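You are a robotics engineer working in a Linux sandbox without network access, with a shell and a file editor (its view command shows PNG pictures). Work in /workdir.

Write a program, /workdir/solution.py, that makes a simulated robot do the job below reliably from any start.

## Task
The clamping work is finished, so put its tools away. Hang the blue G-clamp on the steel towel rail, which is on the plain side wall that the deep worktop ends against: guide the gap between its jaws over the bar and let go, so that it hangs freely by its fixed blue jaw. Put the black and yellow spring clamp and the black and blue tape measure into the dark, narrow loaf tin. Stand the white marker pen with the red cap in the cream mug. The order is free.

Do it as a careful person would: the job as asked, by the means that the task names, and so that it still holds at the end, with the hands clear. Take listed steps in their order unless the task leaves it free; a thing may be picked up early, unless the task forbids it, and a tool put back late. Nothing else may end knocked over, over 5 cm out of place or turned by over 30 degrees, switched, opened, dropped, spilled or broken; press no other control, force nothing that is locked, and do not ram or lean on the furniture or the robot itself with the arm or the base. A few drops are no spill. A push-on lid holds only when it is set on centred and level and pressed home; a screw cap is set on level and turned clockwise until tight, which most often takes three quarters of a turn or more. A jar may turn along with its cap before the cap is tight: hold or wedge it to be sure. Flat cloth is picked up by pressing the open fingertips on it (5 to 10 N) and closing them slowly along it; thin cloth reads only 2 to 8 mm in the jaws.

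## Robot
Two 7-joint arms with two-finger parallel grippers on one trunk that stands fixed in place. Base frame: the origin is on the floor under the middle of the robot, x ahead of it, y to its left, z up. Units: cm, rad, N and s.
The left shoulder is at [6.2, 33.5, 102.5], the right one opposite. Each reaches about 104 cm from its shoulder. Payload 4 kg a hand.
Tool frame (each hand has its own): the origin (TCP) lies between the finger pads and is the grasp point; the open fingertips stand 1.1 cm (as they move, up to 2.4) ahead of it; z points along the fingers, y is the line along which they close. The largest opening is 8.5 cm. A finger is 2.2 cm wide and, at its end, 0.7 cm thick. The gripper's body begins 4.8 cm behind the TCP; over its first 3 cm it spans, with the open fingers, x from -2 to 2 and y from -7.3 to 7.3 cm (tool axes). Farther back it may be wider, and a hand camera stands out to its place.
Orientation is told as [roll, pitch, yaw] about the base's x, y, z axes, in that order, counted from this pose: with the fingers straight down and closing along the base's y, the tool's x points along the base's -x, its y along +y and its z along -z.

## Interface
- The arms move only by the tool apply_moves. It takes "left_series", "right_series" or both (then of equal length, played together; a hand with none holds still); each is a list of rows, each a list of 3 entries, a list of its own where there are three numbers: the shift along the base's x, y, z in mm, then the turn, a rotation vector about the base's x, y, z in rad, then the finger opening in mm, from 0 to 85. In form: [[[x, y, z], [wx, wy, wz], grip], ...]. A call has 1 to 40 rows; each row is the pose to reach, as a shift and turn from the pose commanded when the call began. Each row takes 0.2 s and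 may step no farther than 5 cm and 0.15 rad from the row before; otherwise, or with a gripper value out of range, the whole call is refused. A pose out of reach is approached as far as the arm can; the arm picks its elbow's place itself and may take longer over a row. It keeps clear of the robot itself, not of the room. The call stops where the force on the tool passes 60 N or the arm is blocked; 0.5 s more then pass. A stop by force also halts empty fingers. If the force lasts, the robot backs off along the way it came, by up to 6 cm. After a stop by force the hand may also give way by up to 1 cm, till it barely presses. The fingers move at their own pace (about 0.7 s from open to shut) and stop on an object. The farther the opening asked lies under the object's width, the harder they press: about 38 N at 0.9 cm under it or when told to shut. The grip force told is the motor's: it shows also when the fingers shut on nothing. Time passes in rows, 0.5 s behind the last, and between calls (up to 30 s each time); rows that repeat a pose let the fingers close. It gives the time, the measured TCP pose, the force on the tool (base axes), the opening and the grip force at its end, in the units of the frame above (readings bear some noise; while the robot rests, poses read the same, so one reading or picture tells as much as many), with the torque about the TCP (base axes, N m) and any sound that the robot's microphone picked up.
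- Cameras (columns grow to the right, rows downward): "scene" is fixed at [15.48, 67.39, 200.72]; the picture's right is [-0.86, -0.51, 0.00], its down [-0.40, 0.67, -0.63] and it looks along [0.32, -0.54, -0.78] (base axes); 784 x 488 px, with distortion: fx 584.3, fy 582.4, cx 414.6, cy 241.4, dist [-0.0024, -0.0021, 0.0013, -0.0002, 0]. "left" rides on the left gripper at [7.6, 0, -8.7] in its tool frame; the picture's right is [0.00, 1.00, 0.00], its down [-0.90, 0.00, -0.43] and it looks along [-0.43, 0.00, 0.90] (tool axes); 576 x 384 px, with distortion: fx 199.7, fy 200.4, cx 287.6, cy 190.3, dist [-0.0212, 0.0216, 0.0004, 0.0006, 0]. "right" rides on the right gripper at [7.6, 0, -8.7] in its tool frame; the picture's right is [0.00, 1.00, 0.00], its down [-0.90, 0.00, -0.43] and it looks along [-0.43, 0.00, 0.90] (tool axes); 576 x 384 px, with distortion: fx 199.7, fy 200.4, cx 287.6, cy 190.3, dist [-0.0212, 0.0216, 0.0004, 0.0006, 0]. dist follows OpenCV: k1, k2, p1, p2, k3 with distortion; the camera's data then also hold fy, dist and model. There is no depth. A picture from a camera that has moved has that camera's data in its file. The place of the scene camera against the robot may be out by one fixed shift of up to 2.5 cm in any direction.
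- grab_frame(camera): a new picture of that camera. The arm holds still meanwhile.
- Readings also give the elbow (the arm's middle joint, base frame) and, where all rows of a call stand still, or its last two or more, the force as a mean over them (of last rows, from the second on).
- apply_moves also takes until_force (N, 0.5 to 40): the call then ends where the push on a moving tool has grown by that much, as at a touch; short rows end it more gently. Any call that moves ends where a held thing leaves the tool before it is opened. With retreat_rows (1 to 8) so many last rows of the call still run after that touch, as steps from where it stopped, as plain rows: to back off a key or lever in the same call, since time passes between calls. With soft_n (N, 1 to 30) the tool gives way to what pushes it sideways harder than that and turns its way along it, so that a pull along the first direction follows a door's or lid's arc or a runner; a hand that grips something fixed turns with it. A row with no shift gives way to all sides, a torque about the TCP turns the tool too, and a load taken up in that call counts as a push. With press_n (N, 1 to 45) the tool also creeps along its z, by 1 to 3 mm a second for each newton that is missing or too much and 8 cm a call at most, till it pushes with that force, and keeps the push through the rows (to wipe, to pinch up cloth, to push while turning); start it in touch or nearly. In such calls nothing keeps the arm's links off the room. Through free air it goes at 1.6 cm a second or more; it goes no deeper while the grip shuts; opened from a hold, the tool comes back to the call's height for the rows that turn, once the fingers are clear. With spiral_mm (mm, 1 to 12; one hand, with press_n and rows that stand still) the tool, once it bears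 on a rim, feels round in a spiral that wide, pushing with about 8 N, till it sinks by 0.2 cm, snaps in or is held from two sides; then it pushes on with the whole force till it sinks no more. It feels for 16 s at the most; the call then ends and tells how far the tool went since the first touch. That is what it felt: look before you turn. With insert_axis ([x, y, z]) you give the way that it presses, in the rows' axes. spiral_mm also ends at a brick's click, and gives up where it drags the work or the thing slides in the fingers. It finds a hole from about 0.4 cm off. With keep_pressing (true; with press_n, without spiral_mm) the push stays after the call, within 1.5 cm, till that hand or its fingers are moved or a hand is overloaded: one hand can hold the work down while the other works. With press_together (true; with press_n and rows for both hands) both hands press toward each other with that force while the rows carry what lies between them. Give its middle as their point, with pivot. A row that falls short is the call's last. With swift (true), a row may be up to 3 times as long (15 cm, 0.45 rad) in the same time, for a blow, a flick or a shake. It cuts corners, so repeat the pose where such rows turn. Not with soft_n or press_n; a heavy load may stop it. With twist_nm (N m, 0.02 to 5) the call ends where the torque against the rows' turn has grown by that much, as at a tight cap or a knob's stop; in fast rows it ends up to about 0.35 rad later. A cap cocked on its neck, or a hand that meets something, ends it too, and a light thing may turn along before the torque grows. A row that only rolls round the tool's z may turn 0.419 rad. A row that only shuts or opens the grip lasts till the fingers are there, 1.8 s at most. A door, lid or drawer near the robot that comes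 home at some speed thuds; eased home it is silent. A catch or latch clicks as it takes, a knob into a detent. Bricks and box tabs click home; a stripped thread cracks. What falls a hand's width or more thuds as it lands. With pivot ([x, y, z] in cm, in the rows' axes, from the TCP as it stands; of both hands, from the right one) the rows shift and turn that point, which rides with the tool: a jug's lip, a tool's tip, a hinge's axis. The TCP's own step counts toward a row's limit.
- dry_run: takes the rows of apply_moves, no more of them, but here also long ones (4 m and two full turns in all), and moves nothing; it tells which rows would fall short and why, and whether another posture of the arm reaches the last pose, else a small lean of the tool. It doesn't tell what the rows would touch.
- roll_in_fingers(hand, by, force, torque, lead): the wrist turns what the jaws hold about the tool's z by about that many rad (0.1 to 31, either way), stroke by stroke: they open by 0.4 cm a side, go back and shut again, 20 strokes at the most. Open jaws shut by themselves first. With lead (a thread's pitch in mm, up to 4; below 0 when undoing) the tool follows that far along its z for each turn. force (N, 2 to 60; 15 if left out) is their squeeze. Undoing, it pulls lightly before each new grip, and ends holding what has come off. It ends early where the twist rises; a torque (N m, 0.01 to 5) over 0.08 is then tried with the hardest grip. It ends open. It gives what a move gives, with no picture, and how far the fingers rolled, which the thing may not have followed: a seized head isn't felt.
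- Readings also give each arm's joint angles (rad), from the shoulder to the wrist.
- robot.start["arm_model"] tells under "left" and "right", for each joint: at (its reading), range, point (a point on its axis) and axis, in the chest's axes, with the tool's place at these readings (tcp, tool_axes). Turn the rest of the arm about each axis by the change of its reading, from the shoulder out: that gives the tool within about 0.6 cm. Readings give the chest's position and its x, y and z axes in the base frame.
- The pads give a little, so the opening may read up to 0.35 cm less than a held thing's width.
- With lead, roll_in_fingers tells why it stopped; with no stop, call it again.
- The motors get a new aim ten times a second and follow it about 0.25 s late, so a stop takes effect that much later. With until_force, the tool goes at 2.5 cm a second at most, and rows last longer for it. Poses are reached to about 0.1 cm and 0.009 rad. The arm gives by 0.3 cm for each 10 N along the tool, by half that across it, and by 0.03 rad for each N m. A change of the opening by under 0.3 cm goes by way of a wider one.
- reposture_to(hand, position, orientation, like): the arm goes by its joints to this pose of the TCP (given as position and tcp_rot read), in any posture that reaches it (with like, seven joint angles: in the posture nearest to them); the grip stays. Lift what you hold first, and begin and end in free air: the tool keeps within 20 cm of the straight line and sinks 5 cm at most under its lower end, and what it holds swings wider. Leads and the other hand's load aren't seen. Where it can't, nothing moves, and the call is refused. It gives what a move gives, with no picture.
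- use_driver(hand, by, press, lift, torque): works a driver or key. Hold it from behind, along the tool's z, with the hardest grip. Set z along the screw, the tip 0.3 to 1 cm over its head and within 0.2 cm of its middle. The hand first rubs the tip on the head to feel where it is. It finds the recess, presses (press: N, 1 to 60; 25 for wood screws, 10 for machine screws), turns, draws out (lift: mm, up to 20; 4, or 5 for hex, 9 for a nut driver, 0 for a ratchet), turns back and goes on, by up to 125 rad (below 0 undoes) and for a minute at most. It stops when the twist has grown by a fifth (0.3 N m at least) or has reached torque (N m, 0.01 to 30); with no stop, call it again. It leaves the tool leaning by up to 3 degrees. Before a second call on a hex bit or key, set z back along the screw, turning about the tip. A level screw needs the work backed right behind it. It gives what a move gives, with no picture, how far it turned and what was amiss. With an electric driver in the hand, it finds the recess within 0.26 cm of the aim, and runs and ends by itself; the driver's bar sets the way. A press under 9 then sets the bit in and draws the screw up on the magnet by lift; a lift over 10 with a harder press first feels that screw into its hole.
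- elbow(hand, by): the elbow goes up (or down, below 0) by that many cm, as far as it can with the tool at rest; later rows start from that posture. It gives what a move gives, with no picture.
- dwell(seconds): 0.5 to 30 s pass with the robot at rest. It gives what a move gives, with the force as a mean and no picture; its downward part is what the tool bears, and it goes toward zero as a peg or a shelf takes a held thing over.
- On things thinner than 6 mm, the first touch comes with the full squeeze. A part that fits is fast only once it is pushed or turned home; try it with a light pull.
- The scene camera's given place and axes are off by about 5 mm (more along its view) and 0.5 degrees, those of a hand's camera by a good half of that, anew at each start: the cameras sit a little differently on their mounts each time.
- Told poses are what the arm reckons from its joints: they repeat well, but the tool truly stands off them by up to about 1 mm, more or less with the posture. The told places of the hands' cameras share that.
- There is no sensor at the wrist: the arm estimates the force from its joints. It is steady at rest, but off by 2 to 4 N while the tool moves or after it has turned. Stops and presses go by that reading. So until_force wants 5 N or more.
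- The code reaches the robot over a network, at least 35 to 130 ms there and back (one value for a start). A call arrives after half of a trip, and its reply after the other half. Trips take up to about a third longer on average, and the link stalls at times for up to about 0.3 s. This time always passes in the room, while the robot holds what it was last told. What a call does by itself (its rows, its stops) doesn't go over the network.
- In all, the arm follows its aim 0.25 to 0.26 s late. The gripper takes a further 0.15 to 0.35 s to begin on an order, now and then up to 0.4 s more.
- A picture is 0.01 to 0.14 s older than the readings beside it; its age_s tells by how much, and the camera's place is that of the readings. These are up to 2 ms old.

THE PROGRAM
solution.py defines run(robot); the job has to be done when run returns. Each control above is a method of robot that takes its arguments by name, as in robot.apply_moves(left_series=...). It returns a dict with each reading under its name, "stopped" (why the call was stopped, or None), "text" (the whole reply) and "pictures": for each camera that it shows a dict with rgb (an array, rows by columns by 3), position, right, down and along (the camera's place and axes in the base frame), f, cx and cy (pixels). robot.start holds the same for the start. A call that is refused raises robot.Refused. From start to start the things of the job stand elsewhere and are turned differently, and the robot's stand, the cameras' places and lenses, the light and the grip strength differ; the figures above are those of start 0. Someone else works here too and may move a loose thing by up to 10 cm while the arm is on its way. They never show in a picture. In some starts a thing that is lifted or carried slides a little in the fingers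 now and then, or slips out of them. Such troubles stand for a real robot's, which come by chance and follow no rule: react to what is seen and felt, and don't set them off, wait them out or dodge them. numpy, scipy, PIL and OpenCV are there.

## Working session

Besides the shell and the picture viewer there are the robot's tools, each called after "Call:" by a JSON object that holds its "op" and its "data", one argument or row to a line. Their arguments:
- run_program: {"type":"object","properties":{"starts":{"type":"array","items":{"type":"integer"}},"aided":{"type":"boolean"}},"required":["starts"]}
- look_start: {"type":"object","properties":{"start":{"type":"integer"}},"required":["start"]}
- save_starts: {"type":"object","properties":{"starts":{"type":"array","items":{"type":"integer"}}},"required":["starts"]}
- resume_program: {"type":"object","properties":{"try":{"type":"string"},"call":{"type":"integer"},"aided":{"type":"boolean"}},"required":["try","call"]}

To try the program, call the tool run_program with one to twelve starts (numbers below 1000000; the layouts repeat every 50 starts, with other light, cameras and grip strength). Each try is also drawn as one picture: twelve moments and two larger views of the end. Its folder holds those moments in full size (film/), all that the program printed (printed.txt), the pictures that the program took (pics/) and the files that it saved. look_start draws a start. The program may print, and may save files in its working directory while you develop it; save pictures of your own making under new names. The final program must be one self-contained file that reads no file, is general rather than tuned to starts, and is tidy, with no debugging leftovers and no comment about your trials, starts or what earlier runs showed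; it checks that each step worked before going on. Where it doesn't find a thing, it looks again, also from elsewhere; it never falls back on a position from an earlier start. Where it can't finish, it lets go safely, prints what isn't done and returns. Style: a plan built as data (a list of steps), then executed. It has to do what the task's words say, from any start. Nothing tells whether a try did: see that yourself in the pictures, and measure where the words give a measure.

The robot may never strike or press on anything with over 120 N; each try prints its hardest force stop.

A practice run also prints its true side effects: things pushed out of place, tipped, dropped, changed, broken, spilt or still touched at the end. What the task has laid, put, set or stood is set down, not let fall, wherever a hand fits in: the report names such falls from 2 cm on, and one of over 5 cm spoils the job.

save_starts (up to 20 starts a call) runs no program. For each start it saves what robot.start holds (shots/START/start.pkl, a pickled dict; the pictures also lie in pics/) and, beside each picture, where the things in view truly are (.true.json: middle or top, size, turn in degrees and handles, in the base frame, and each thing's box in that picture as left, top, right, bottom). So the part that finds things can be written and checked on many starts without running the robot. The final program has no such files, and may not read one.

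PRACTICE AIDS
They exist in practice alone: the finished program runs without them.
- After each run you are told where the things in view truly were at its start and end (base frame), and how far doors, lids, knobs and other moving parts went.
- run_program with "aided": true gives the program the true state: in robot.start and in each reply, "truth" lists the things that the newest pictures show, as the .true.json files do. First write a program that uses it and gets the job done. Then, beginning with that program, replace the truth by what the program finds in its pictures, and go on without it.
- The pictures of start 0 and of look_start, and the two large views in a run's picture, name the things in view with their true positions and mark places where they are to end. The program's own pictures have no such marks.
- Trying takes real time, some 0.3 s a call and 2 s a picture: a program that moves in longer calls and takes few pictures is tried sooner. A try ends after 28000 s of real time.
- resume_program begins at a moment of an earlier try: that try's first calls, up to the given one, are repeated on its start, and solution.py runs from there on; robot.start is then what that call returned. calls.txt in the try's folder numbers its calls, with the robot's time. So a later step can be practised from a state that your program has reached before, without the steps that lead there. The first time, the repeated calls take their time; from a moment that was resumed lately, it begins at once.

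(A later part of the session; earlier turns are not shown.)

```bash
cd /workdir && cat src/f_rig.py src/g_scene.py src/i_eyes.py
```

```text
# ------------------------------------------------------ working the robot

@dataclass
class Load:
    """A thing in a hand, and its pose in the tool's frame."""
    name: str
    pose: np.ndarray


class Dropped(Setback):
    def __init__(self, name, pose):
        super().__init__(f"the {name} left the fingers")
        self.name, self.pose = name, pose


class Rig:
    """The robot's controls and readings, in poses and centimetres."""

    def __init__(self, robot):
        self.robot, self.readings = robot, dict(robot.start)
        chest = np.array(robot.start["chest position"], float)
        self.arms = {hand: Arm(robot.start["arm_model"][hand], chest) for hand in HANDS}
        self.grips = {hand: WIDE_OPEN for hand in HANDS}
        self.loads = {}
        self.scene_shift = np.zeros(3)

    def tool(self, hand):
        pose = shift(self.readings[f"{hand}_position"])
        pose[:3, :3] = Rotation.from_euler("xyz", self.readings[f"{hand}_tcp_rot"]).as_matrix()
        return pose @ FINGERS_DOWN

    def joints(self, hand):
        return np.array(self.readings[f"{hand}_joint angles"], float)

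    def opening(self, hand):
        return float(np.clip(self.readings[f"{hand}_gripper_width"], 0, WIDE_OPEN))

    def force(self, hand):
        return np.array(self.readings[f"{hand}_ft_force"], float)

    def held(self, hand):
        return self.tool(hand) @ self.loads[hand].pose

    def burden(self, hand):
        """Balls around a hand and what it holds, in the tool's frame."""
        load = self.loads.get(hand)
        held = [carry_balls(load.pose, SHAPES[load.name].balls)] if load else []
        return np.vstack([hand_balls(self.opening(hand))] + held)

    def cluster(self, hand):
        """The room that an arm takes up, with its hand and load."""
        return Cluster(np.vstack([self.arms[hand].balls(self.joints(hand)), carry_balls(self.tool(hand), self.burden(hand))]))

    def look(self, camera, masking_loads=False):
        """A new picture, in which the robot, and if wished what it holds, is marked as blocking the view."""
        data = dict(self.robot.grab_frame(camera=camera)["pictures"][camera])
        if camera == "scene":
            data["position"] = data["position"] + self.scene_shift
        balls = [self.arms[hand].balls(self.joints(hand)) for hand in HANDS]
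        balls += [carry_balls(self.tool(hand), hand_outline(self.opening(hand))) for hand in HANDS]
        if masking_loads:
            balls += [carry_balls(self.held(hand), SHAPES[load.name].balls + [0, 0, 0, 0.7]) for hand, load in self.loads.items()]
        return Picture(data, np.vstack(balls))

    def _call(self, control, **arguments):
        """Uses a control and tells whether it was stopped; notices a load that is gone."""
        try:
            reply = getattr(self.robot, control)(**arguments)
        except self.robot.Refused as refusal:
            raise Refusal(f"the robot refused a move ({refusal})") from refusal
        self.readings.update(reply)
        if reply["stopped"] and self.loads:
            self.readings.update(self.robot.dwell(seconds=0.8))
        for hand, load in list(self.loads.items()):
            if self.opening(hand) < 0.6:
                pose = self.held(hand)
                del self.loads[hand]
                raise Dropped(load.name, pose)
        return bool(reply["stopped"])

    def set_grip(self, hand, opening):
        if opening != self.grips[hand]:
            self.grips[hand] = opening
            self._call("apply_moves", **{f"{hand}_series": [[[0, 0, 0], [0, 0, 0], 10 * opening]] * 2})

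    def slide(self, hand, poses, step=2.0, touch=None):
        """Moves in straight lines through the poses and tells whether a touch of so many newtons ended it."""
        start = self.tool(hand)
        way = np.concatenate([between(a, b, step, 0.08) for a, b in zip([start, *poses], poses)])
        offsets, vectors = twist(start, way)
        rows = [[(10 * offset).tolist(), vector.tolist(), 10 * self.grips[hand]] for offset, vector in zip(offsets, vectors)]
        stopped = self._call("apply_moves", **{f"{hand}_series": rows}, **({"until_force": touch} if touch else {}))
        if not (stopped and touch):
            self._expect(hand, poses[-1])
        return stopped

    def swing(self, hand, postures, end):
        """Goes by the joints through the postures, in pieces short enough to keep to the checked way."""
        arm, way = self.arms[hand], []
        for a, b in zip(postures, postures[1:]):
            distance = apart(*arm.chain(np.array([a, b]))[2])[0]
            way += list(np.linspace(a, b, 2 + int(max(abs(b - a).max() / 1.0, distance / 30)))[1:])
        while way:
            origin, posture = self.tool(hand), self.joints(hand)
            pose = arm.chain(way[0])[2] if way[1:] else end
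            try:
                if self._reposture(hand, pose, way[0]):
                    self._reposture(hand, origin, posture)
                    raise Setback(f"the {hand} arm was stopped on its way and went back")
            except Refusal:
                if abs(way[0] - posture).max() > 0.15:
                    way.insert(0, (posture + way[0]) / 2)
                    continue
                self.slide(hand, [pose])
            self._expect(hand, pose)
            del way[0]

    def _reposture(self, hand, pose, posture):
        m = pose @ FINGERS_DOWN
        angles = [np.arctan2(m[2, 1], m[2, 2]), np.arctan2(-m[2, 0], np.hypot(m[0, 0], m[1, 0])), yaw_of(m)]
        return self._call("reposture_to", hand=hand, position=pose[:3, 3].tolist(),
                          orientation=[float(angle) for angle in angles], like=posture.tolist())

    def _expect(self, hand, pose):
        distance, angle = apart(self.tool(hand), pose)
        if distance > 1.2 or angle > 0.1:
            raise Setback(f"the {hand} hand ended {distance:.1f} cm and {angle:.2f} rad off its aim")


# ------------------------------------- what is where, and where it shall go

SPARE_PLACE = "worktop"
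TIN_FLOOR, MUG_FLOOR, MUG_RIM = 0.4, 0.7, 9.5
SEAT = np.array([7.0, 1.0, 0])
GAP_MIDDLE = 5.3


@dataclass
class Goals:
    """Ways for a held thing, four poses each, that end where it is let go; and what each costs."""
    ways: np.ndarray
    costs: np.ndarray


def lowered(poses, costs, heights):
    return Goals(shift(np.array(heights)[:, None] * Z) @ poses[:, None], costs)


class Scene:
    """What is believed about the room. Poses are those of the things that no hand holds."""

    def __init__(self):
        self.poses, self.homes, self.last_seen, self.spare_places = {}, {}, {}, {}
        self.rail = self.bench = None
        self.doubted = {RAIL}

    def others(self, name):
        """Shapes and poses of all but a thing and its contents."""
        return [(SHAPES[each], pose) for each, pose in self.poses.items() if name not in (each, self.homes.get(each, ""))]

    def move(self, name, pose):
        """Notes where a thing rests; what has been put into it goes along."""
        old = self.poses.get(name, pose)
        if SHAPES[name].symmetric and old[:3, 0] @ pose[:3, 0] < 0:
            pose = pose @ turn(Z, np.pi)
        for each in [each for each, home in self.homes.items() if home == name]:
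            self.poses[each] = pose @ inverse(old) @ self.poses[each]
        self.poses[name] = self.last_seen[name] = pose

    def forget(self, name):
        self.poses.pop(name, None)
        self.homes.pop(name, None)

    def solids(self, but=None):
        return [solid for shape, pose in self.others(but) for solid in shape.solids(pose)]

    def set_rail(self, rail):
        """Also sets the bench's frame: on the worktop, level with the foremost thing, x to the back."""
        self.rail = rail
        depths = carry(inverse(rail), np.array([pose[:3, 3] for pose in self.last_seen.values()] or [80 * X]))[:, 0]
        foremost = depths[abs(depths).argmin()]
        self.bench = rail @ shift(foremost, 0, WORKTOP - rail[2, 3]) @ turn(Z, 0 if foremost > 0 else np.pi)

    def fittings(self):
        """The wall and the rail."""
        if self.rail is None:
            return []
        parts = [rod("", (-RAIL_HALF, 0, 0), (RAIL_HALF, 0, 0), 2 * RAIL_RADIUS)]
        parts += [rod("", (x, RAIL_RADIUS, 0), (x, -RAIL_DEPTH, 0), 2.4 * RAIL_RADIUS) for x in (-RAIL_HALF, RAIL_HALF)]
        return [box.at(self.rail) for box in [Box(shift(0, -RAIL_DEPTH - 50, 0), (300, 50, 300))] + [part.box for part in parts]]

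    def room(self):
        """All that is fixed, with a rising allowance for whatever stands at the back of the worktop."""
        solids = TRUNK + self.fittings() + [Box(shift(0, 0, WORKTOP - 50), (300, 300, 50)), Box(shift(-75, 0, 100), (50, 300, 200))]
        if self.bench is not None:
            solids += [Box(self.bench @ shift(74, 0, 0), (50, 300, 5)),
                       Box(self.bench @ shift(27, 0, 5) @ turn(Y, -np.pi / 4) @ shift(0, 0, -50), (300, 300, 50))]
        return solids

    def no_fly(self):
        """The layer over the worktop in which loose things may stand."""
        if self.bench is None:
            return Box(shift(0, 0, WORKTOP), (300, 300, 10.5))
        return Box(self.bench @ shift(90, 0, 0), (100, 300, 10.5))

    def exposure(self, poses):
        """How badly a thing would fall from each pose, from 0 low over the worktop to 1 high up or over the floor."""
        bench = shift(45, 0, WORKTOP) if self.bench is None else self.bench
        depth, _, height = np.moveaxis((inverse(bench) @ poses)[..., :3, 3], -1, 0)
        return np.maximum(ramp(depth, 1, -4), ramp(height, 30, 50))

    def landmarks(self, name):
        """Points that a camera should take in to see a thing or the rail."""
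        if name == RAIL:
            return carry(self.rail, RAIL_LINE[::2])
        corners = SHAPES[name].corners
        return carry(self.poses[name], corners[::len(corners) // 14 | 1])

    def goals(self, name, home):
        return {RAIL: self._on_rail, TIN: self._in_tin, MUG: self._in_mug, SPARE_PLACE: self._on_worktop}[home](name)

    def settled_poses(self, name, home):
        """Poses in which a thing may have come to rest on the rail or in the mug."""
        if home == RAIL:
            along, skew, seat = combinations(np.arange(-18, 18.1, 0.75), np.radians(np.arange(-50, 51, 20)), [-1.5, 0, 1])
            hooks = SEAT + seat[:, None] * Y
            swing = np.arctan2(*(hooks - SHAPES[name].balance)[:, 1::-1].T)
            return self.rail @ shift(along[:, None] * X) @ turn(Z, skew) @ turn(Y, -np.pi / 2) @ turn(Z, -swing) @ shift(-hooks)
        yaw, lean = combinations(np.radians(np.arange(0, 360, 15)), np.radians([8, 16, 23, 30]))
        rim = shift(self.poses[MUG][:3, 3]) @ turn(Z, yaw) @ shift(2.5, 0, MUG_RIM) @ turn(Y, lean - np.pi / 2)
        return rim @ shift((6.7 - (MUG_RIM - MUG_FLOOR) / np.cos(lean))[:, None] * X)

    def _on_rail(self, name):
        """The gap between the jaws passes level over the bar, and then the fixed jaw comes down on it."""
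        along, skew, tip, lean = combinations([-15, -11, -6, 0, 6, 11, 15], np.radians([-35, -25, -12, 0, 12, 25, 35]),
                                              np.radians([-4, 4, 14]), np.radians([-20, -10, 0, 10, 20]))
        seats = SEAT - (1 / np.cos(skew) - 1)[:, None] * 1.2 * Y
        seated = shift(along[:, None] * X) @ turn(Y, lean) @ turn(X, tip) @ turn(Z, skew) @ turn(Y, -np.pi / 2) @ shift(-seats)
        lift = SEAT[0] - GAP_MIDDLE
        offsets = np.array([(0, 10.5, lift), (0, 7, lift), (0, 0, lift), (0, 0, 0)])
        ways = self.rail @ shift(along[:, None, None] * X) @ turn(X, tip)[:, None] @ shift(offsets) @ turn(X, -tip)[:, None]
        costs = (along / 18) ** 2 + 2 * skew ** 2 + 6 * skew ** 4 + 3 * abs(tip - 0.07) + 2 * abs(lean) + 6 * lean ** 2
        return Goals(ways @ shift(-along[:, None, None] * X) @ seated[:, None], costs)

    def _in_mug(self, name):
        """The pen goes in cap up, foot first."""
        leans = np.radians([-20, -10, 0, 10, 20])
        yaw, a, b = combinations(np.radians(np.arange(0, 360, 15)), leans[1:-1], leans)
        poses = turn(Z, yaw) @ turn(X, a) @ turn(Y, b - np.pi / 2) @ shift(2.3 * X)
        poses[:, 2, 3] += MUG_FLOOR - carry(poses, SHAPES[name].corners)[..., 2].min(axis=1)
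        return lowered(shift(self.poses[MUG][:3, 3]) @ poses, 1.5 * abs(a) + 6 * b ** 2, [12, MUG_RIM, 5, 0])

    def _tilted(self, shape, yaws):
        """The resting attitudes with the tilts that a far reach calls for, and their resting heights."""
        rest, yaw, a, b = combinations(range(len(shape.rests)), yaws, np.radians(np.arange(-45, 46, 9)), np.radians(np.arange(-24, 25, 12)))
        attitudes = np.array(shape.rests)[rest]
        heights = attitudes[:, 2, 3].copy()
        attitudes[:, 2, 3] = 0
        return turn(X, a) @ turn(Y, b) @ turn(Z, yaw) @ attitudes, heights, 0.8 * np.hypot(a, b)

    def _on_worktop(self, name):
        shape = SHAPES[name]
        poses, heights, costs = self._tilted(shape, np.radians(np.arange(0, 360, 30)))
        poses[:, 2, 3] = -carry(poses, shape.corners)[..., 2].min(axis=1)
        costs = costs + 0.6 * (poses[:, 2, 3] - heights)
        index, x, y = combinations(np.argsort(costs)[:300], [-4, 0, 4], [-4, 0, 4])
        poses = shift(*self.spare_places[name][:2, 3], WORKTOP) @ shift(np.c_[x, y, 0 * x]) @ poses[index]
        free = clearance(poses, shape.balls, self.solids(name)) > 0.5
        return lowered(poses[free], (costs[index] + 0.15 * np.hypot(x, y))[free], [12, 8, 4.5, 0])

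    def _tin_relief(self, scale):
        """Heights of the tin's floor, walls and contents on a grid about its middle."""
        x, y = np.meshgrid(np.arange(-20 * scale, 20 * scale) / scale, np.arange(-20 * scale, 20 * scale) / scale)
        relief = (TIN_FLOOR + 6.2 * np.maximum(np.maximum(abs(x) - 10.5, abs(y) - 4.6), 0)).astype(np.float32)
        for name in [name for name, home in self.homes.items() if home == TIN]:
            corners, layer = carry(inverse(self.poses[TIN]) @ self.poses[name], SHAPES[name].corners), np.zeros_like(relief)
            cv2.fillConvexPoly(layer, cv2.convexHull(((corners[:, :2] + 20) * scale).astype(np.int32)), corners[:, 2].max())
            relief = np.maximum(relief, layer)
        return relief

    def _in_tin(self, name, scale=5):
        """The thing is lowered onto the relief; low, roomy places near an end of the tin cost least."""
        shape, relief = SHAPES[name], self._tin_relief(scale)
        attitudes, heights, tilts = self._tilted(shape, np.arange(4) * np.pi / 2)
        x, y = combinations(np.arange(-8.8, 8.9, 0.8), np.arange(-2.4, 2.5, 0.6))
        widened = cv2.dilate(relief, np.ones((7, 7)))
        poses, costs = [], []
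        for attitude, height, tilt in zip(attitudes, heights, tilts):
            points = carry(attitude, shape.corners)
            columns, rows = (np.round((points[:, i] + offset[:, None] + 20) * scale).astype(int) for i, offset in enumerate((x, y)))
            z, roomy_z = ((levels[rows, columns] - points[:, 2]).max(axis=1) for levels in (relief, widened))
            drop = z - TIN_FLOOR - height
            cost = tilt + 0.5 * drop + 0.15 * (roomy_z - z) + 0.15 * np.maximum(10.3 - abs(x) - abs(points[:, 0]).max(), 0)
            for i in np.argsort(cost)[:40]:
                for above in (0, 1, 2, 3):
                    if drop[i] + above < 4.4 and cost[i] < 4:
                        poses.append(shift(x[i], y[i], z[i] + above) @ attitude)
                        costs.append(cost[i] + 0.9 * above)
        return lowered(self.poses[TIN] @ np.reshape(poses, (-1, 4, 4)), np.array(costs), [12, 8, 4.5, 0])


# ------------------------------------------------------------ keeping watch

SEEK_ORDER = [G_CLAMP, MUG, SPRING_CLAMP, TAPE, TIN, MARKER]
WITHIN_REACH = np.array([(x, y) for x in (15, 45, 75, 105) for y in range(-105, 106, 30)
                         if 15 < np.hypot(x - 6, abs(y) - 33) < 100], float)
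SURE = 0.45
NEAREST_LOOK = {TIN: 23.0}


class Eyes:
    """Brings the scene and the loads up to date from pictures."""

    def __init__(self, rig, scene):
        self.rig, self.scene = rig, scene
        self.rail_views = []

    def others(self, name):
        held = [(SHAPES[load.name], self.rig.held(hand)) for hand, load in self.rig.loads.items() if load.name != name]
        return self.scene.others(name) + held

    def expected(self, name, picture):
        """How well a picture bears out the pose in which a thing is thought to rest."""
        pose = self.scene.poses[name]
        return close_patch(picture, SHAPES[name], pose, self.others(name)).judge(pose)

    def spot(self, name, picture, reach=13):
        """The best match for a resting thing at or near the place where it is thought to be."""
        shape, pose, others = SHAPES[name], self.scene.poses[name], self.others(name)
        there = settle(shape, picture, pose, others)
        near = seek(shape, picture, [pose[:2, 3]], reach, others)
        return near if near.rank > there.rank + 0.05 else there

    def scan(self, picture, places):
        """Seeks the things that are missing around the places, and fits them again among their neighbours."""
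        held = [load.name for load in self.rig.loads.values()]
        missing = [name for name in SEEK_ORDER if name not in self.scene.poses and name not in held]
        for name in missing * 2:
            if name in self.scene.poses:
                sighting = settle(SHAPES[name], picture, self.scene.poses[name], self.others(name))
            else:
                sighting = seek(SHAPES[name], picture, places, 16, self.others(name))
            if sighting.merit > SURE:
                self.scene.move(name, sighting.pose)

    def refresh(self, picture, reach=50):
        """Fixes the loose things that a hand's camera sees whole and from above, and tells their names.

        A poorer view counts only where it shows that a thing has been moved.
        """
        fixed = []
        for name in [name for name in SEEK_ORDER if name in self.scene.poses and name not in self.scene.homes]:
            pose = self.scene.poses[name]
            line = picture.eye - carry(pose, SHAPES[name].centre[None])[0]
            if NEAREST_LOOK.get(name, 0) < np.linalg.norm(line) < reach:
                sighting = self.spot(name, picture)
                if sighting.visible > 0.85 and sighting.merit > SURE and unit(line)[2] > 0.74:
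                    self.scene.move(name, sighting.pose)
                    self.scene.doubted.discard(name)
                    fixed.append(name)
                elif (sighting.merit > SURE and displacement(SHAPES[name], pose, sighting.pose) > 3
                      and sighting.rank > self.expected(name, picture).rank + 0.25):
                    self.scene.move(name, sighting.pose)
                    self.scene.doubted.add(name)
        return fixed

    def confirm(self, name, pictures, tolerance):
        """Whether a resting thing is where it is thought to be; None if no picture shows that place well."""
        pose = self.scene.poses[name]
        views = [(self.expected(name, picture), picture) for picture in pictures
                 if np.linalg.norm(picture.eye - pose[:3, 3]) > NEAREST_LOOK.get(name, 0)]
        expected, picture = max(views, key=lambda view: view[0].visible, default=(Sighting(), None))
        if expected.visible < 0.55:
            return None
        sighting = self.spot(name, picture)
        offset = (sighting.pose - pose)[:3, 3]
        across = np.linalg.norm(np.cross(offset, unit(picture.eye - pose[:3, 3])))
        stays = max(across, np.linalg.norm(offset) / 2.5) < tolerance or sighting.rank < expected.rank + 0.1
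        return bool(stays and sighting.match > 0.3)

    def fit_load(self, hand, pictures):
        """Finds how a held thing sits in the fingers. It can slide and turn between the pads; a heavy one can also twist them."""
        load, tool = self.rig.loads[hand], self.rig.tool(hand)
        shape, believed = SHAPES[load.name], self.rig.held(hand)
        pads = tool @ shift(0, 0, fingertip(self.rig.opening(hand)) - 0.8)
        turns, freedoms = turn(Y, np.radians([0, -15, 15, -35, 35, -60, 60, -90, 90])), [0, 2, 4]
        if shape.weight > 3:
            turns, freedoms = np.concatenate([turns, turn(X, np.radians([-20, 20, -45, 45, -80, 80]))]), [0, 2, 4, 3, 5]
        seeds = pads @ turns @ inverse(pads) @ believed
        patches = [close_patch(picture, shape, seeds[:3], self.others(load.name)) for picture in pictures]

        def score(pose):
            slip, angle = apart(inverse(pads) @ pose @ inverse(believed) @ pads, np.eye(4))
            return sum(patch.fit(pose) for patch in patches) - shape.radius * (0.08 * slip ** 2 + 0.5 * angle ** 2)

        pose = max((polish(score, seed, pads, freedoms[:4]) for seed in seeds), key=score)
        pose = polish(score, pose, pads, freedoms, step=0.4)
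        if score(pose) > score(believed) + 0.1 * shape.radius:
            load.pose = inverse(tool) @ pose

    def add_rail_view(self, picture, afresh):
        """Fits the rail to this and the earlier views, and tells whether this one bears it out."""
        views = self.rail_views + [RailView(picture)]
        results = [fit_rail(views, self.scene.rail)] if self.scene.rail is not None else []
        if afresh:
            joints = [self.rig.arms[hand].chain(self.rig.joints(hand))[0] for hand in HANDS]
            results.append(find_rail(views, np.vstack(joints + [pose[:3, 3] for pose in self.scene.poses.values()])))
        pose, supports = max(results, key=lambda result: sum(result[1]))
        if supports[-1] > SURE:
            near = [view for view in views if np.linalg.norm(view.picture.eye - pose[:3, 3]) < 75]
            self.rail_views = near[-4:] if len(near) > 1 else views
            self.scene.set_rail(pose)
        return supports[-1] > SURE

    def at_home(self, name, home, picture):
        """Whether a picture shows the thing at home; if so, its pose there is noted."""
        self.refresh(picture)
        shape, others = SHAPES[name], self.others(name)
        if home == TIN:
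            sighting = seek(shape, picture, [self.scene.poses[TIN][:2, 3]], 10, others, WORKTOP + TIN_FLOOR)
            inside = sighting.pose is not None and SHAPES[TIN].parts[0].box.at(self.scene.poses[TIN]).distance(sighting.pose[:3, 3]) < 0
        else:
            seeds = self.scene.settled_poses(name, home)
            patch = close_patch(picture, shape, seeds, others)
            seed = max(seeds, key=patch.fit)
            patch = close_patch(picture, shape, seed, others)
            sighting = patch.judge(polish(lambda pose: patch.fit(pose) - 0.2 * displacement(shape, seed, pose) ** 2,
                                          seed, seed, list(range(6)), step=0.4))
            inside = displacement(shape, seed, sighting.pose) < 4
        if not (inside and sighting.merit > 0.25):
            return False
        self.scene.poses[name], self.scene.homes[name] = sighting.pose, home
        return True
```

```bash
cd /workdir && cat src/c_shapes.py; cat dev_hooks.py
```

```text
# ------------------------------------------------------ the things' shapes

@dataclass
class Part:
    """A convex piece of a thing, with the names of the telling colours that it shows."""
    colour: str
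    corners: np.ndarray
    box: Box


def rod(colour, start, end, width, height=None):
    """A straight piece: round if no height is given, else a bar with blunt edges."""
    start, end = np.array(start, float), np.array(end, float)
    along = unit(end - start)
    across = unit(np.cross(Z, along)) if abs(along[2]) < 0.99 else Y
    pose = shift((start + end) / 2)
    pose[:3, :3] = np.stack([along, across, np.cross(along, across)], axis=1)
    half = np.array([np.linalg.norm(end - start), width, height or width]) / 2
    angles = np.linspace(0, 2 * np.pi, 16 if width > 4 else 8, endpoint=False) + np.pi / 8
    ring = np.stack([np.cos(angles), np.sin(angles)], axis=1)
    ring = ring / np.abs(ring).max(axis=1, keepdims=True) if height or width <= 4 else ring
    corners = np.vstack([np.c_[np.full(len(ring), side), ring] for side in (-1, 1)]) * half
    return Part(colour, carry(pose, corners), Box(pose, half, round=height is None))


def rods(colour, line, width, height):
    """Bars along a polyline in the plane z = 0, lapping a little so that bends stay closed."""
    line = np.c_[line, np.zeros(len(line))]
    return [rod(colour, a - 0.2 * unit(b - a), b + 0.2 * unit(b - a), width, height) for a, b in zip(line, line[1:])]


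def block(colour, corners):
    corners = np.array(corners, float)
    low, high = corners.min(axis=0), corners.max(axis=0)
    return Part(colour, corners, Box(shift((low + high) / 2), (high - low) / 2))


@dataclass
class Site:
    """Where a thing can be pinched; bite is how far the fingertips should reach past the point."""
    point: tuple
    closing: tuple
    width: float
    bite: float
    cost: float = 0.0


@dataclass
class Shape:
    """A thing's parts, the colour to seek it by, the attitudes it can rest in and its pinch sites."""
    parts: list
    key: str
    rests: list
    sites: list = field(default_factory=list)
    walls: list = field(default_factory=list)
    weight: float = 1.0
    balance: tuple = (0, 0, 0)
    symmetric: bool = False

    def __post_init__(self):
        self.corners = np.vstack([part.corners for part in self.parts])
        self.spans = np.cumsum([0] + [len(part.corners) for part in self.parts])
        self.middles = np.array([part.box.pose[:3, 3] for part in self.parts])
        self.colours = sorted({colour for part in self.parts for colour in part.colour.split()})
        self.paints = [[float(colour in part.colour.split()) for colour in self.colours] for part in self.parts]
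        self.centre = (self.corners.min(axis=0) + self.corners.max(axis=0)) / 2
        self.radius = np.linalg.norm(self.corners - self.centre, axis=1).max()
        points = np.vstack([self.corners, self.middles] + [(part.corners + middle) / 2 for part, middle in zip(self.parts, self.middles)])
        spread = np.unique(np.round(points / 2.2), axis=0, return_index=True)[1]
        self.balls = np.c_[points[spread], np.full(len(spread), 0.8)]

    def solids(self, pose):
        return [box.at(pose) for box in self.walls or [part.box for part in self.parts]]


def displacement(shape, start, end):
    """How far the farthest-moved corner of a thing goes between two poses."""
    ends = [end, end @ turn(Z, np.pi)] if shape.symmetric else [end]
    return min(np.linalg.norm(carry(each, shape.corners) - carry(start, shape.corners), axis=1).max() for each in ends)


def g_clamp_shape():
    """x runs from the screw's handle to the fixed jaw, y from the jaws to the spine."""
    line = [(-3.6, -1.2), (-3.6, 1.1), (-2.85, 3.0), (-0.95, 3.75), (6.2, 3.75), (8.1, 3.0), (8.85, 1.1), (8.85, -2.0)]
    parts = rods("blue", line, 2.2, 1.5) + [
        rod("blue", (7.6, -2.3, 0), (8.7, -2.3, 0), 2.2), rod("blue", (-4.8, -2.3, 0), (-2.5, -2.3, 0), 2.4),
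        rod("steel", (-9.7, -2.3, 0), (-4.8, -2.3, 0), 1.2), rod("steel", (-2.5, -2.3, 0), (1.9, -2.3, 0), 1.2),
        rod("steel", (1.9, -2.3, 0), (2.8, -2.3, 0), 2.2), rod("steel", (-9.1, -5.0, 0), (-9.1, 1.0, 0), 0.6)]
    across_all = [Site((x, 0.98, 0), Y, 7.7, 1.8) for x in (-0.7, -0.2, 0.4)]
    on_spine = [Site((x, 3.75, 0), Y, 2.2, 1.5, 1.5) for x in (1.1, 2.4, 3.6, 4.6)]
    sites = across_all + on_spine + [Site((-3.6, 0.1, 0), X, 2.3, 1.5, 1.5)]
    return Shape(parts, "blue", [shift(0, 0, 1.05) @ turn(X, roll) for roll in (-0.1, np.pi + 0.1)], sites, weight=7.0, balance=(1.0, 0.5, 0))


def spring_clamp_shape():
    """x runs from the handles to the jaws."""
    parts = [rod("yellow", (5.5, 0, 0), (7.55, 0, 0), 1.45, 2.0), rod("", (0.6, 0, -1.1), (0.6, 0, 1.1), 1.4)]
    for side in (-1, 1):
        parts += rods("dark", np.array([(-3.4, 3.0), (0, 2.2), (4.2, 2.0), (6.0, 1.2)]) * [1, side], 1.45, 1.9)
        parts += [rod("yellow", (-7.7, 3.9 * side, 0), (-3.1, 3.6 * side, 0), 1.15, 2.1),
                  rod("dark", (-6.3, 3.35 * side, 0), (-3.4, 2.7 * side, 0), 0.7, 1.7)]
    sites = [Site((x, side * y, 0), unit((0.23 * side, 1, 0)), 1.5, 1.1, cost)
             for side in (-1, 1) for x, y, cost in ((-2.1, 2.7, 0.0), (-5.2, 3.5, 3.5))]
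    return Shape(parts, "yellow", [shift(0, 0, 1.25)], sites + [Site((1, 0, 0), Y, 5.95, 1.1, 0.3)])


def tape_shape():
    """It stands on its flat side; y is the axis of its spool."""
    arc = np.linspace(0, np.pi, 9)
    outline = list(zip(3.3 * np.cos(arc) - 0.1, 3.2 * np.sin(arc) + 0.1)) + [(-3.4, -3.2), (3.3, -3.2)]
    parts = [block("dark", [(x, y, z) for x, z in outline for y in (-1.5, 1.5)]),
             rod("blue", (-0.2, -1.7, 0.1), (-0.2, -1.5, 0.1), 5.2), rod("blue", (-0.2, 1.5, 0.1), (-0.2, 1.7, 0.1), 5.2),
             rod("blue", (1.3, 0, 3.2), (2.6, 0, 2.4), 1.5, 0.6),
             rod("", (-2.1, -1.8, 0.1), (1.7, -1.8, 0.1), 0.1, 2.3), rod("", (-1.2, 1.9, 0.4), (0.8, 1.9, 0.4), 0.1, 4.4)]
    lying = [shift(0, 0, 1.7) @ turn(X, side * np.pi / 2) for side in (-1, 1)]
    sites = [Site((0, 0, 0.8), Y, 3.5, 1.7), Site((0, 0, -0.8), X, 6.6, 1.2, 0.8), Site((0, 0, 0), Z, 6.5, 1.2, 0.8)]
    return Shape(parts, "blue", [shift(0, 0, 3.3)] + lying, sites, weight=2.0)


def marker_shape():
    """x runs from the foot to the cap."""
    parts = [rod("red", (1.9, 0, 0), (6.6, 0, 0), 1.7), rod("red red-dot", (-6.75, 0, 0), (-6.1, 0, 0), 1.4)]
    parts += [rod("white", (x, 0, 0), (x + 2.6, 0, 0), 1.6) for x in (-6.1, -3.5, -0.9)]
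    sites = [Site((x, 0, 0), Y, 1.8, 1.0, cost) for x, cost in ((4.6, 0.0), (3.6, 0.1), (-4.6, 0.2))]
    return Shape(parts, "red", [shift(0, 0, 0.9)], sites, weight=0.3)


def tin_shape():
    """x runs along the tin; the origin is on the worktop."""
    def outline(x, y, z):
        return [(sx * (x - a), sy * (y - b), z) for sx in (-1, 1) for sy in (-1, 1) for a, b in ((0, 1), (0.3, 0.3), (1, 0))]

    parts = [block("dark", outline(10.7, 4.8, 0) + outline(12.35, 6.4, 6.9)), block("dark hollow", outline(11.6, 5.65, 7))]
    walls = [Box(shift(0, 0, -0.8), (11, 5, 0.2))]
    for yaw, out, half in ((0, 11.6, 6.4), (1, 5.65, 12.35), (2, 11.6, 6.4), (3, 5.65, 12.35)):
        side = turn(Z, yaw * np.pi / 2)
        walls += [Box(side @ shift(out - 0.4, 0, 3.5) @ turn(Y, 0.16), (0.15, half, 3.5)),
                  Box(side @ shift(out + 0.38, 0, 6.7), (0.38, half, 0.3))]
    return Shape(parts, "dark", [np.eye(4)], walls=walls, symmetric=True)


def mug_shape():
    """x points to the handle; the origin is on the worktop."""
    handle = [(3.8, 0, 8.0), (6.3, 0, 7.9), (7.2, 0, 6.2), (6.3, 0, 3.6), (3.8, 0, 2.4)]
    parts = [rod("cream", (0, 0, 0.2), (0, 0, 9.5), 7.8), rod("cream shaded", (0, 0, 9.4), (0, 0, 9.5), 6.8)]
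    return Shape(parts + [rod("cream", a, b, 1.4, 0.9) for a, b in zip(handle, handle[1:])], "cream", [np.eye(4)])


G_CLAMP, SPRING_CLAMP, TAPE, MARKER, TIN, MUG = (
    "G-clamp", "spring clamp", "tape measure", "marker pen", "loaf tin", "mug")
SHAPES = {G_CLAMP: g_clamp_shape(), SPRING_CLAMP: spring_clamp_shape(), TAPE: tape_shape(),
          MARKER: marker_shape(), TIN: tin_shape(), MUG: mug_shape()}


# ===== development hooks (not part of the final program) =====
import pickle as _pickle, time as _time, functools as _ft
np.set_printoptions(precision=2, suppress=True, linewidth=200)
_D = dict(n=0, log=open("trace.txt", "w"), recs=[], job=None)
def _say(*a):
    t = _D["job"].rig.readings.get("time_s", 0) if _D["job"] else 0
    print("%6.1f" % t, "%3d" % _time.process_time(), *a, file=_D["log"], flush=True)
def _ps(P):
    return "None" if P is None else "(%.1f %.1f %.1f y%d)" % (*P[:3, 3], np.degrees(yaw_of(P)))
def _ss(s):
    return "%s m%.2f v%.2f o%.2f" % (_ps(s.pose), s.match, s.visible, s.outline)
def _hook(cls, name, after=None, before=None):
    f = getattr(cls, name)
    @_ft.wraps(f)
    def g(self, *a, **k):
        if before: before(self, *a, **k)
        r = f(self, *a, **k)
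        if after: after(self, r, *a, **k)
        return r
    setattr(cls, name, g)
def _state(job):
    return dict(poses=dict(job.scene.poses), homes=dict(job.scene.homes), rail=job.scene.rail, shift=job.rig.scene_shift.copy(),
                loads={h: (l.name, l.pose.copy()) for h, l in job.rig.loads.items()},
                readings={k: v for k, v in job.rig.readings.items() if k not in ("pictures", "arm_model", "text")})
def _dump():
    _pickle.dump(_D["recs"], open("recs.pkl", "wb"))
def _looked(rig, picture, camera, **k):
    if _D["recs"]: _D["recs"][-1]["after"] = _state(_D["job"])
    picture.tag = "#%d%s" % (len(_D["recs"]), camera[0])
    _D["recs"].append(dict(camera=camera, before=_state(_D["job"]), options=k, truth=_D.get("truth")))
    _say("look", picture.tag, picture.eye.round(0)); _dump()
class _Spy:
    def __init__(s, robot): s._r = robot
    def __getattr__(s, n): return getattr(s._r, n)
    def reposture_to(s, **k):
        try: return s._r.reposture_to(**k)
        except s._r.Refused:
            rig = _D["job"].rig; _say("REFUSED", k["hand"], "from", rig.joints(k["hand"]).tolist(), "to", np.round(k["like"], 2).tolist(), "other", rig.joints(other(k["hand"])).tolist()); raise
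    def grab_frame(s, **k):
        r = s._r.grab_frame(**k); _D["truth"] = r.get("truth"); return r
_hook(Job, "__init__", before=lambda s, robot: None, after=lambda s, r, robot: (_D.update(job=s), _pickle.dump({k: v for k, v in robot.start.items() if k != "pictures"}, open("start.pkl", "wb"))))
_hook(Rig, "look", _looked)
def _called(rig, r, control, **k):
    h = k.get("hand") or ("left" if "left_series" in k else "right")
    _say("  ", control[:6], h[0], _ps(rig.tool(h)), "w%.2f/%d" % (rig.opening(h), rig.readings[h + "_gripper_force"]), "F", rig.force(h).round(0), (rig.readings.get("stopped") or "")[:90],
         rig.readings.get("sound") or rig.readings.get("sounds") or "")
_hook(Rig, "_call", _called)
_hook(Eyes, "spot", lambda e, r, name, p, *a: _say("   spot", p.tag, name, _ss(r), "d%.2f" % (displacement(SHAPES[name], e.scene.poses[name], r.pose))))
_hook(Eyes, "scan", lambda e, r, p, pl: _say("   scan", p.tag, *[n[:2] + _ps(P) for n, P in e.scene.poses.items()]))
_hook(Eyes, "confirm", lambda e, r, name, ps, t: _say("   confirm", *[p.tag for p in ps], name, r))
def _hold(G):
    g = inverse(G); return "at%s z%s y%s" % ((g[:3, 3] + 1.5 * g[:3, 2]).round(1), g[:3, 2].round(2), g[:3, 1].round(2))
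_hook(Eyes, "fit_load", lambda e, r, h, ps: _say("   fit_load", *[p.tag for p in ps], "d%.2f" % displacement(SHAPES[e.rig.loads[h].name], _D["was"], e.rig.loads[h].pose), _hold(e.rig.loads[h].pose)), before=lambda e, h, ps: _D.update(was=e.rig.loads[h].pose))
_hook(Eyes, "add_rail_view", lambda e, r, p, afresh: _say("   rail", p.tag, r, _ps(e.scene.rail), max(_D.pop("sups", [[0]]), key=sum)))
_hook(Eyes, "at_home", lambda e, r, n, h, p: _say("   at_home", p.tag, n, r, _ps(e.scene.poses.get(n)), _D.get("judged")))
_hook(Patch, "judge", lambda s, r, pose: _D.update(judged=_ss(r)))
_fr = fit_rail
def fit_rail(views, pose):
    r = _fr(views, pose); _D.setdefault("sups", []).append(np.round(r[1], 2)); return r
def _st(s):
    return "None" if not s else "%s c%.1f lean%d w%.1f" % (s.hand, s.cost, np.degrees(np.arccos(np.clip(-s.keys[min(3, len(s.keys) - 1)][2, 2], -1, 1))), s.width)
_hook(Planner, "pick", lambda p, r, n, *a: _say("PICK", n, _st(r[0]), _hold(r[1])))
_hook(Planner, "place", lambda p, r, h, home, *a: _say("PLACE", home, _st(r), _ps(r.keys[3] @ p.rig.loads[h].pose) if r else ""))
_hook(Planner, "handover", lambda p, r, *a: _say("HANDOVER", _hold(r[2]) if r else None))
_hook(Planner, "viewpoint", lambda p, r, h, *a, **k: _say("   viewpoint", h, _st(r)))
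_hook(Job, "carry_out", before=lambda j, step: _say("=====", step.title), after=lambda j, r, step: _say("=====", r))
_print = print
def print(*a, **k):
    _print(*a, **k)
    if "file" not in k: _say("!!!!!", *a)
_run = run
def run(robot):
    try:
        _run(_Spy(robot))
    finally:
        if _D["recs"]: _D["recs"][-1]["after"] = _state(_D["job"])
        _dump()
        _print("sim time %.0f" % _D["job"].rig.readings["time_s"], "pictures", len(_D["recs"]))
```

```bash
cd /workdir && for r in runs/019_*; do echo "== $r"; cat $r/printed.txt | cut -c1-220; done
```

```text
== runs/019_start12
put the tape measure into the loaf tin: the loaf tin is no longer where it was
All the tools are put away.
sim time 385 pictures 43
== runs/019_start15
hang the G-clamp on the towel rail: the left hand has no way to the towel rail any more
put the spring clamp into the loaf tin: the loaf tin is no longer where it was
put the spring clamp into the loaf tin: the loaf tin was not found
All the tools are put away.
sim time 666 pictures 66
== runs/019_start17
hang the G-clamp on the towel rail: the G-clamp left the fingers
put the tape measure into the loaf tin: the fingers shut to 7.2 cm where the tape measure should be 6.6 cm wide
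put the tape measure into the loaf tin: the fingers shut to 7.2 cm where the tape measure should be 6.6 cm wide
put the tape measure into the loaf tin: the fingers shut to 7.2 cm where the tape measure should be 6.6 cm wide
put the tape measure into the loaf tin: the fingers shut to 7.2 cm where the tape measure should be 6.6 cm wide
put the tape measure into the loaf tin: the fingers shut to 7.2 cm where the tape measure should be 6.6 cm wide
stand the marker pen in the mug: the marker pen left the fingers
stand the marker pen in the mug: the left hand ended 8.4 cm and 0.01 rad off its aim
put the tape measure into the loaf tin: the fingers shut to 7.2 cm where the tape measure should be 6.6 cm wide
put the tape measure into the loaf tin: the fingers shut to 7.2 cm where the tape measure should be 6.6 cm wide
put the tape measure into the loaf tin: the fingers shut to 7.2 cm where the tape measure should be 6.6 cm wide
put the tape measure into the loaf tin: the fingers shut to 7.2 cm where the tape measure should be 6.6 cm wide
put the tape measure into the loaf tin: the fingers shut to 7.2 cm where the tape measure should be 6.6 cm wide
put the tape measure into the loaf tin: the fingers shut to 7.2 cm where the tape measure should be 6.6 cm wide
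put the tape measure into the loaf tin: the fingers shut to 7.2 cm where the tape measure should be 6.6 cm wide
put the tape measure into the loaf tin: the fingers shut to 7.2 cm where the tape measure should be 6.6 cm wide
put the tape measure into the loaf tin: the fingers shut to 7.2 cm where the tape measure should be 6.6 cm wide
put the tape measure into the loaf tin: the fingers shut to 7.2 cm where the tape measure should be 6.6 cm wide
Not done: put the tape measure into the loaf tin
sim time 1053 pictures 79
== runs/019_start2
hang the G-clamp on the towel rail: the G-clamp left the fingers
hang the G-clamp on the towel rail: the G-clamp left the fingers
hang the G-clamp on the towel rail: the G-clamp left the fingers
hang the G-clamp on the towel rail: the right hand has no way to the towel rail any more
hang the G-clamp on the towel rail: the right hand ended 1.4 cm and 0.02 rad off its aim
set down what is held: the right hand ended 2.0 cm and 0.03 rad off its aim
set down what is held: the G-clamp left the fingers
put the tape measure into the loaf tin: the left hand met something 3.1 cm before its aim
put the tape measure into the loaf tin: the left hand met something 3.0 cm before its aim
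hang the G-clamp on the towel rail: the G-clamp was not found
hang the G-clamp on the towel rail: the G-clamp was not found
Not done: hang the G-clamp on the towel rail
sim time 757 pictures 82
== runs/019_start28
All the tools are put away.
sim time 472 pictures 45
== runs/019_start29
hang the G-clamp on the towel rail: the left hand has no way to the towel rail in this grasp
stand the marker pen in the mug: the pictures do not show the marker pen at the mug
All the tools are put away.
sim time 636 pictures 63
== runs/019_start3
put the spring clamp into the loaf tin: the spring clamp left the fingers
put the spring clamp into the loaf tin: the left hand ended 8.2 cm and 0.00 rad off its aim
All the tools are put away.
sim time 460 pictures 48
== runs/019_start31
put the tape measure into the loaf tin: the tape measure left the fingers
put the tape measure into the loaf tin: the fingers shut to 7.4 cm where the tape measure should be 6.6 cm wide
put the tape measure into the loaf tin: the fingers shut to 7.4 cm where the tape measure should be 6.6 cm wide
put the tape measure into the loaf tin: the fingers shut to 7.4 cm where the tape measure should be 6.6 cm wide
put the tape measure into the loaf tin: the fingers shut to 7.4 cm where the tape measure should be 6.6 cm wide
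stand the marker pen in the mug: the marker pen left the fingers
put the tape measure into the loaf tin: the fingers shut to 7.2 cm where the tape measure should be 6.6 cm wide
put the tape measure into the loaf tin: the fingers shut to 7.2 cm where the tape measure should be 6.6 cm wide
put the tape measure into the loaf tin: the fingers shut to 7.2 cm where the tape measure should be 6.6 cm wide
put the tape measure into the loaf tin: the fingers shut to 7.2 cm where the tape measure should be 6.6 cm wide
put the tape measure into the loaf tin: the fingers shut to 7.2 cm where the tape measure should be 6.6 cm wide
put the tape measure into the loaf tin: the fingers shut to 7.2 cm where the tape measure should be 6.6 cm wide
All the tools are put away.
sim time 880 pictures 78
== runs/019_start4
hang the G-clamp on the towel rail: the G-clamp left the fingers
hang the G-clamp on the towel rail: the G-clamp is no longer where it was
All the tools are put away.
sim time 515 pictures 56
== runs/019_start6
hang the G-clamp on the towel rail: the G-clamp is no longer where it was
put the spring clamp into the loaf tin: the loaf tin is no longer where it was
put the spring clamp into the loaf tin: the loaf tin was not found
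All the tools are put away.
sim time 619 pictures 66
== runs/019_start8
stand the marker pen in the mug: the marker pen is no longer where it was
All the tools are put away.
sim time 416 pictures 44
== runs/019_start9
put the tape measure into the loaf tin: the tape measure is no longer where it was
All the tools are put away.
sim time 443 pictures 44
```

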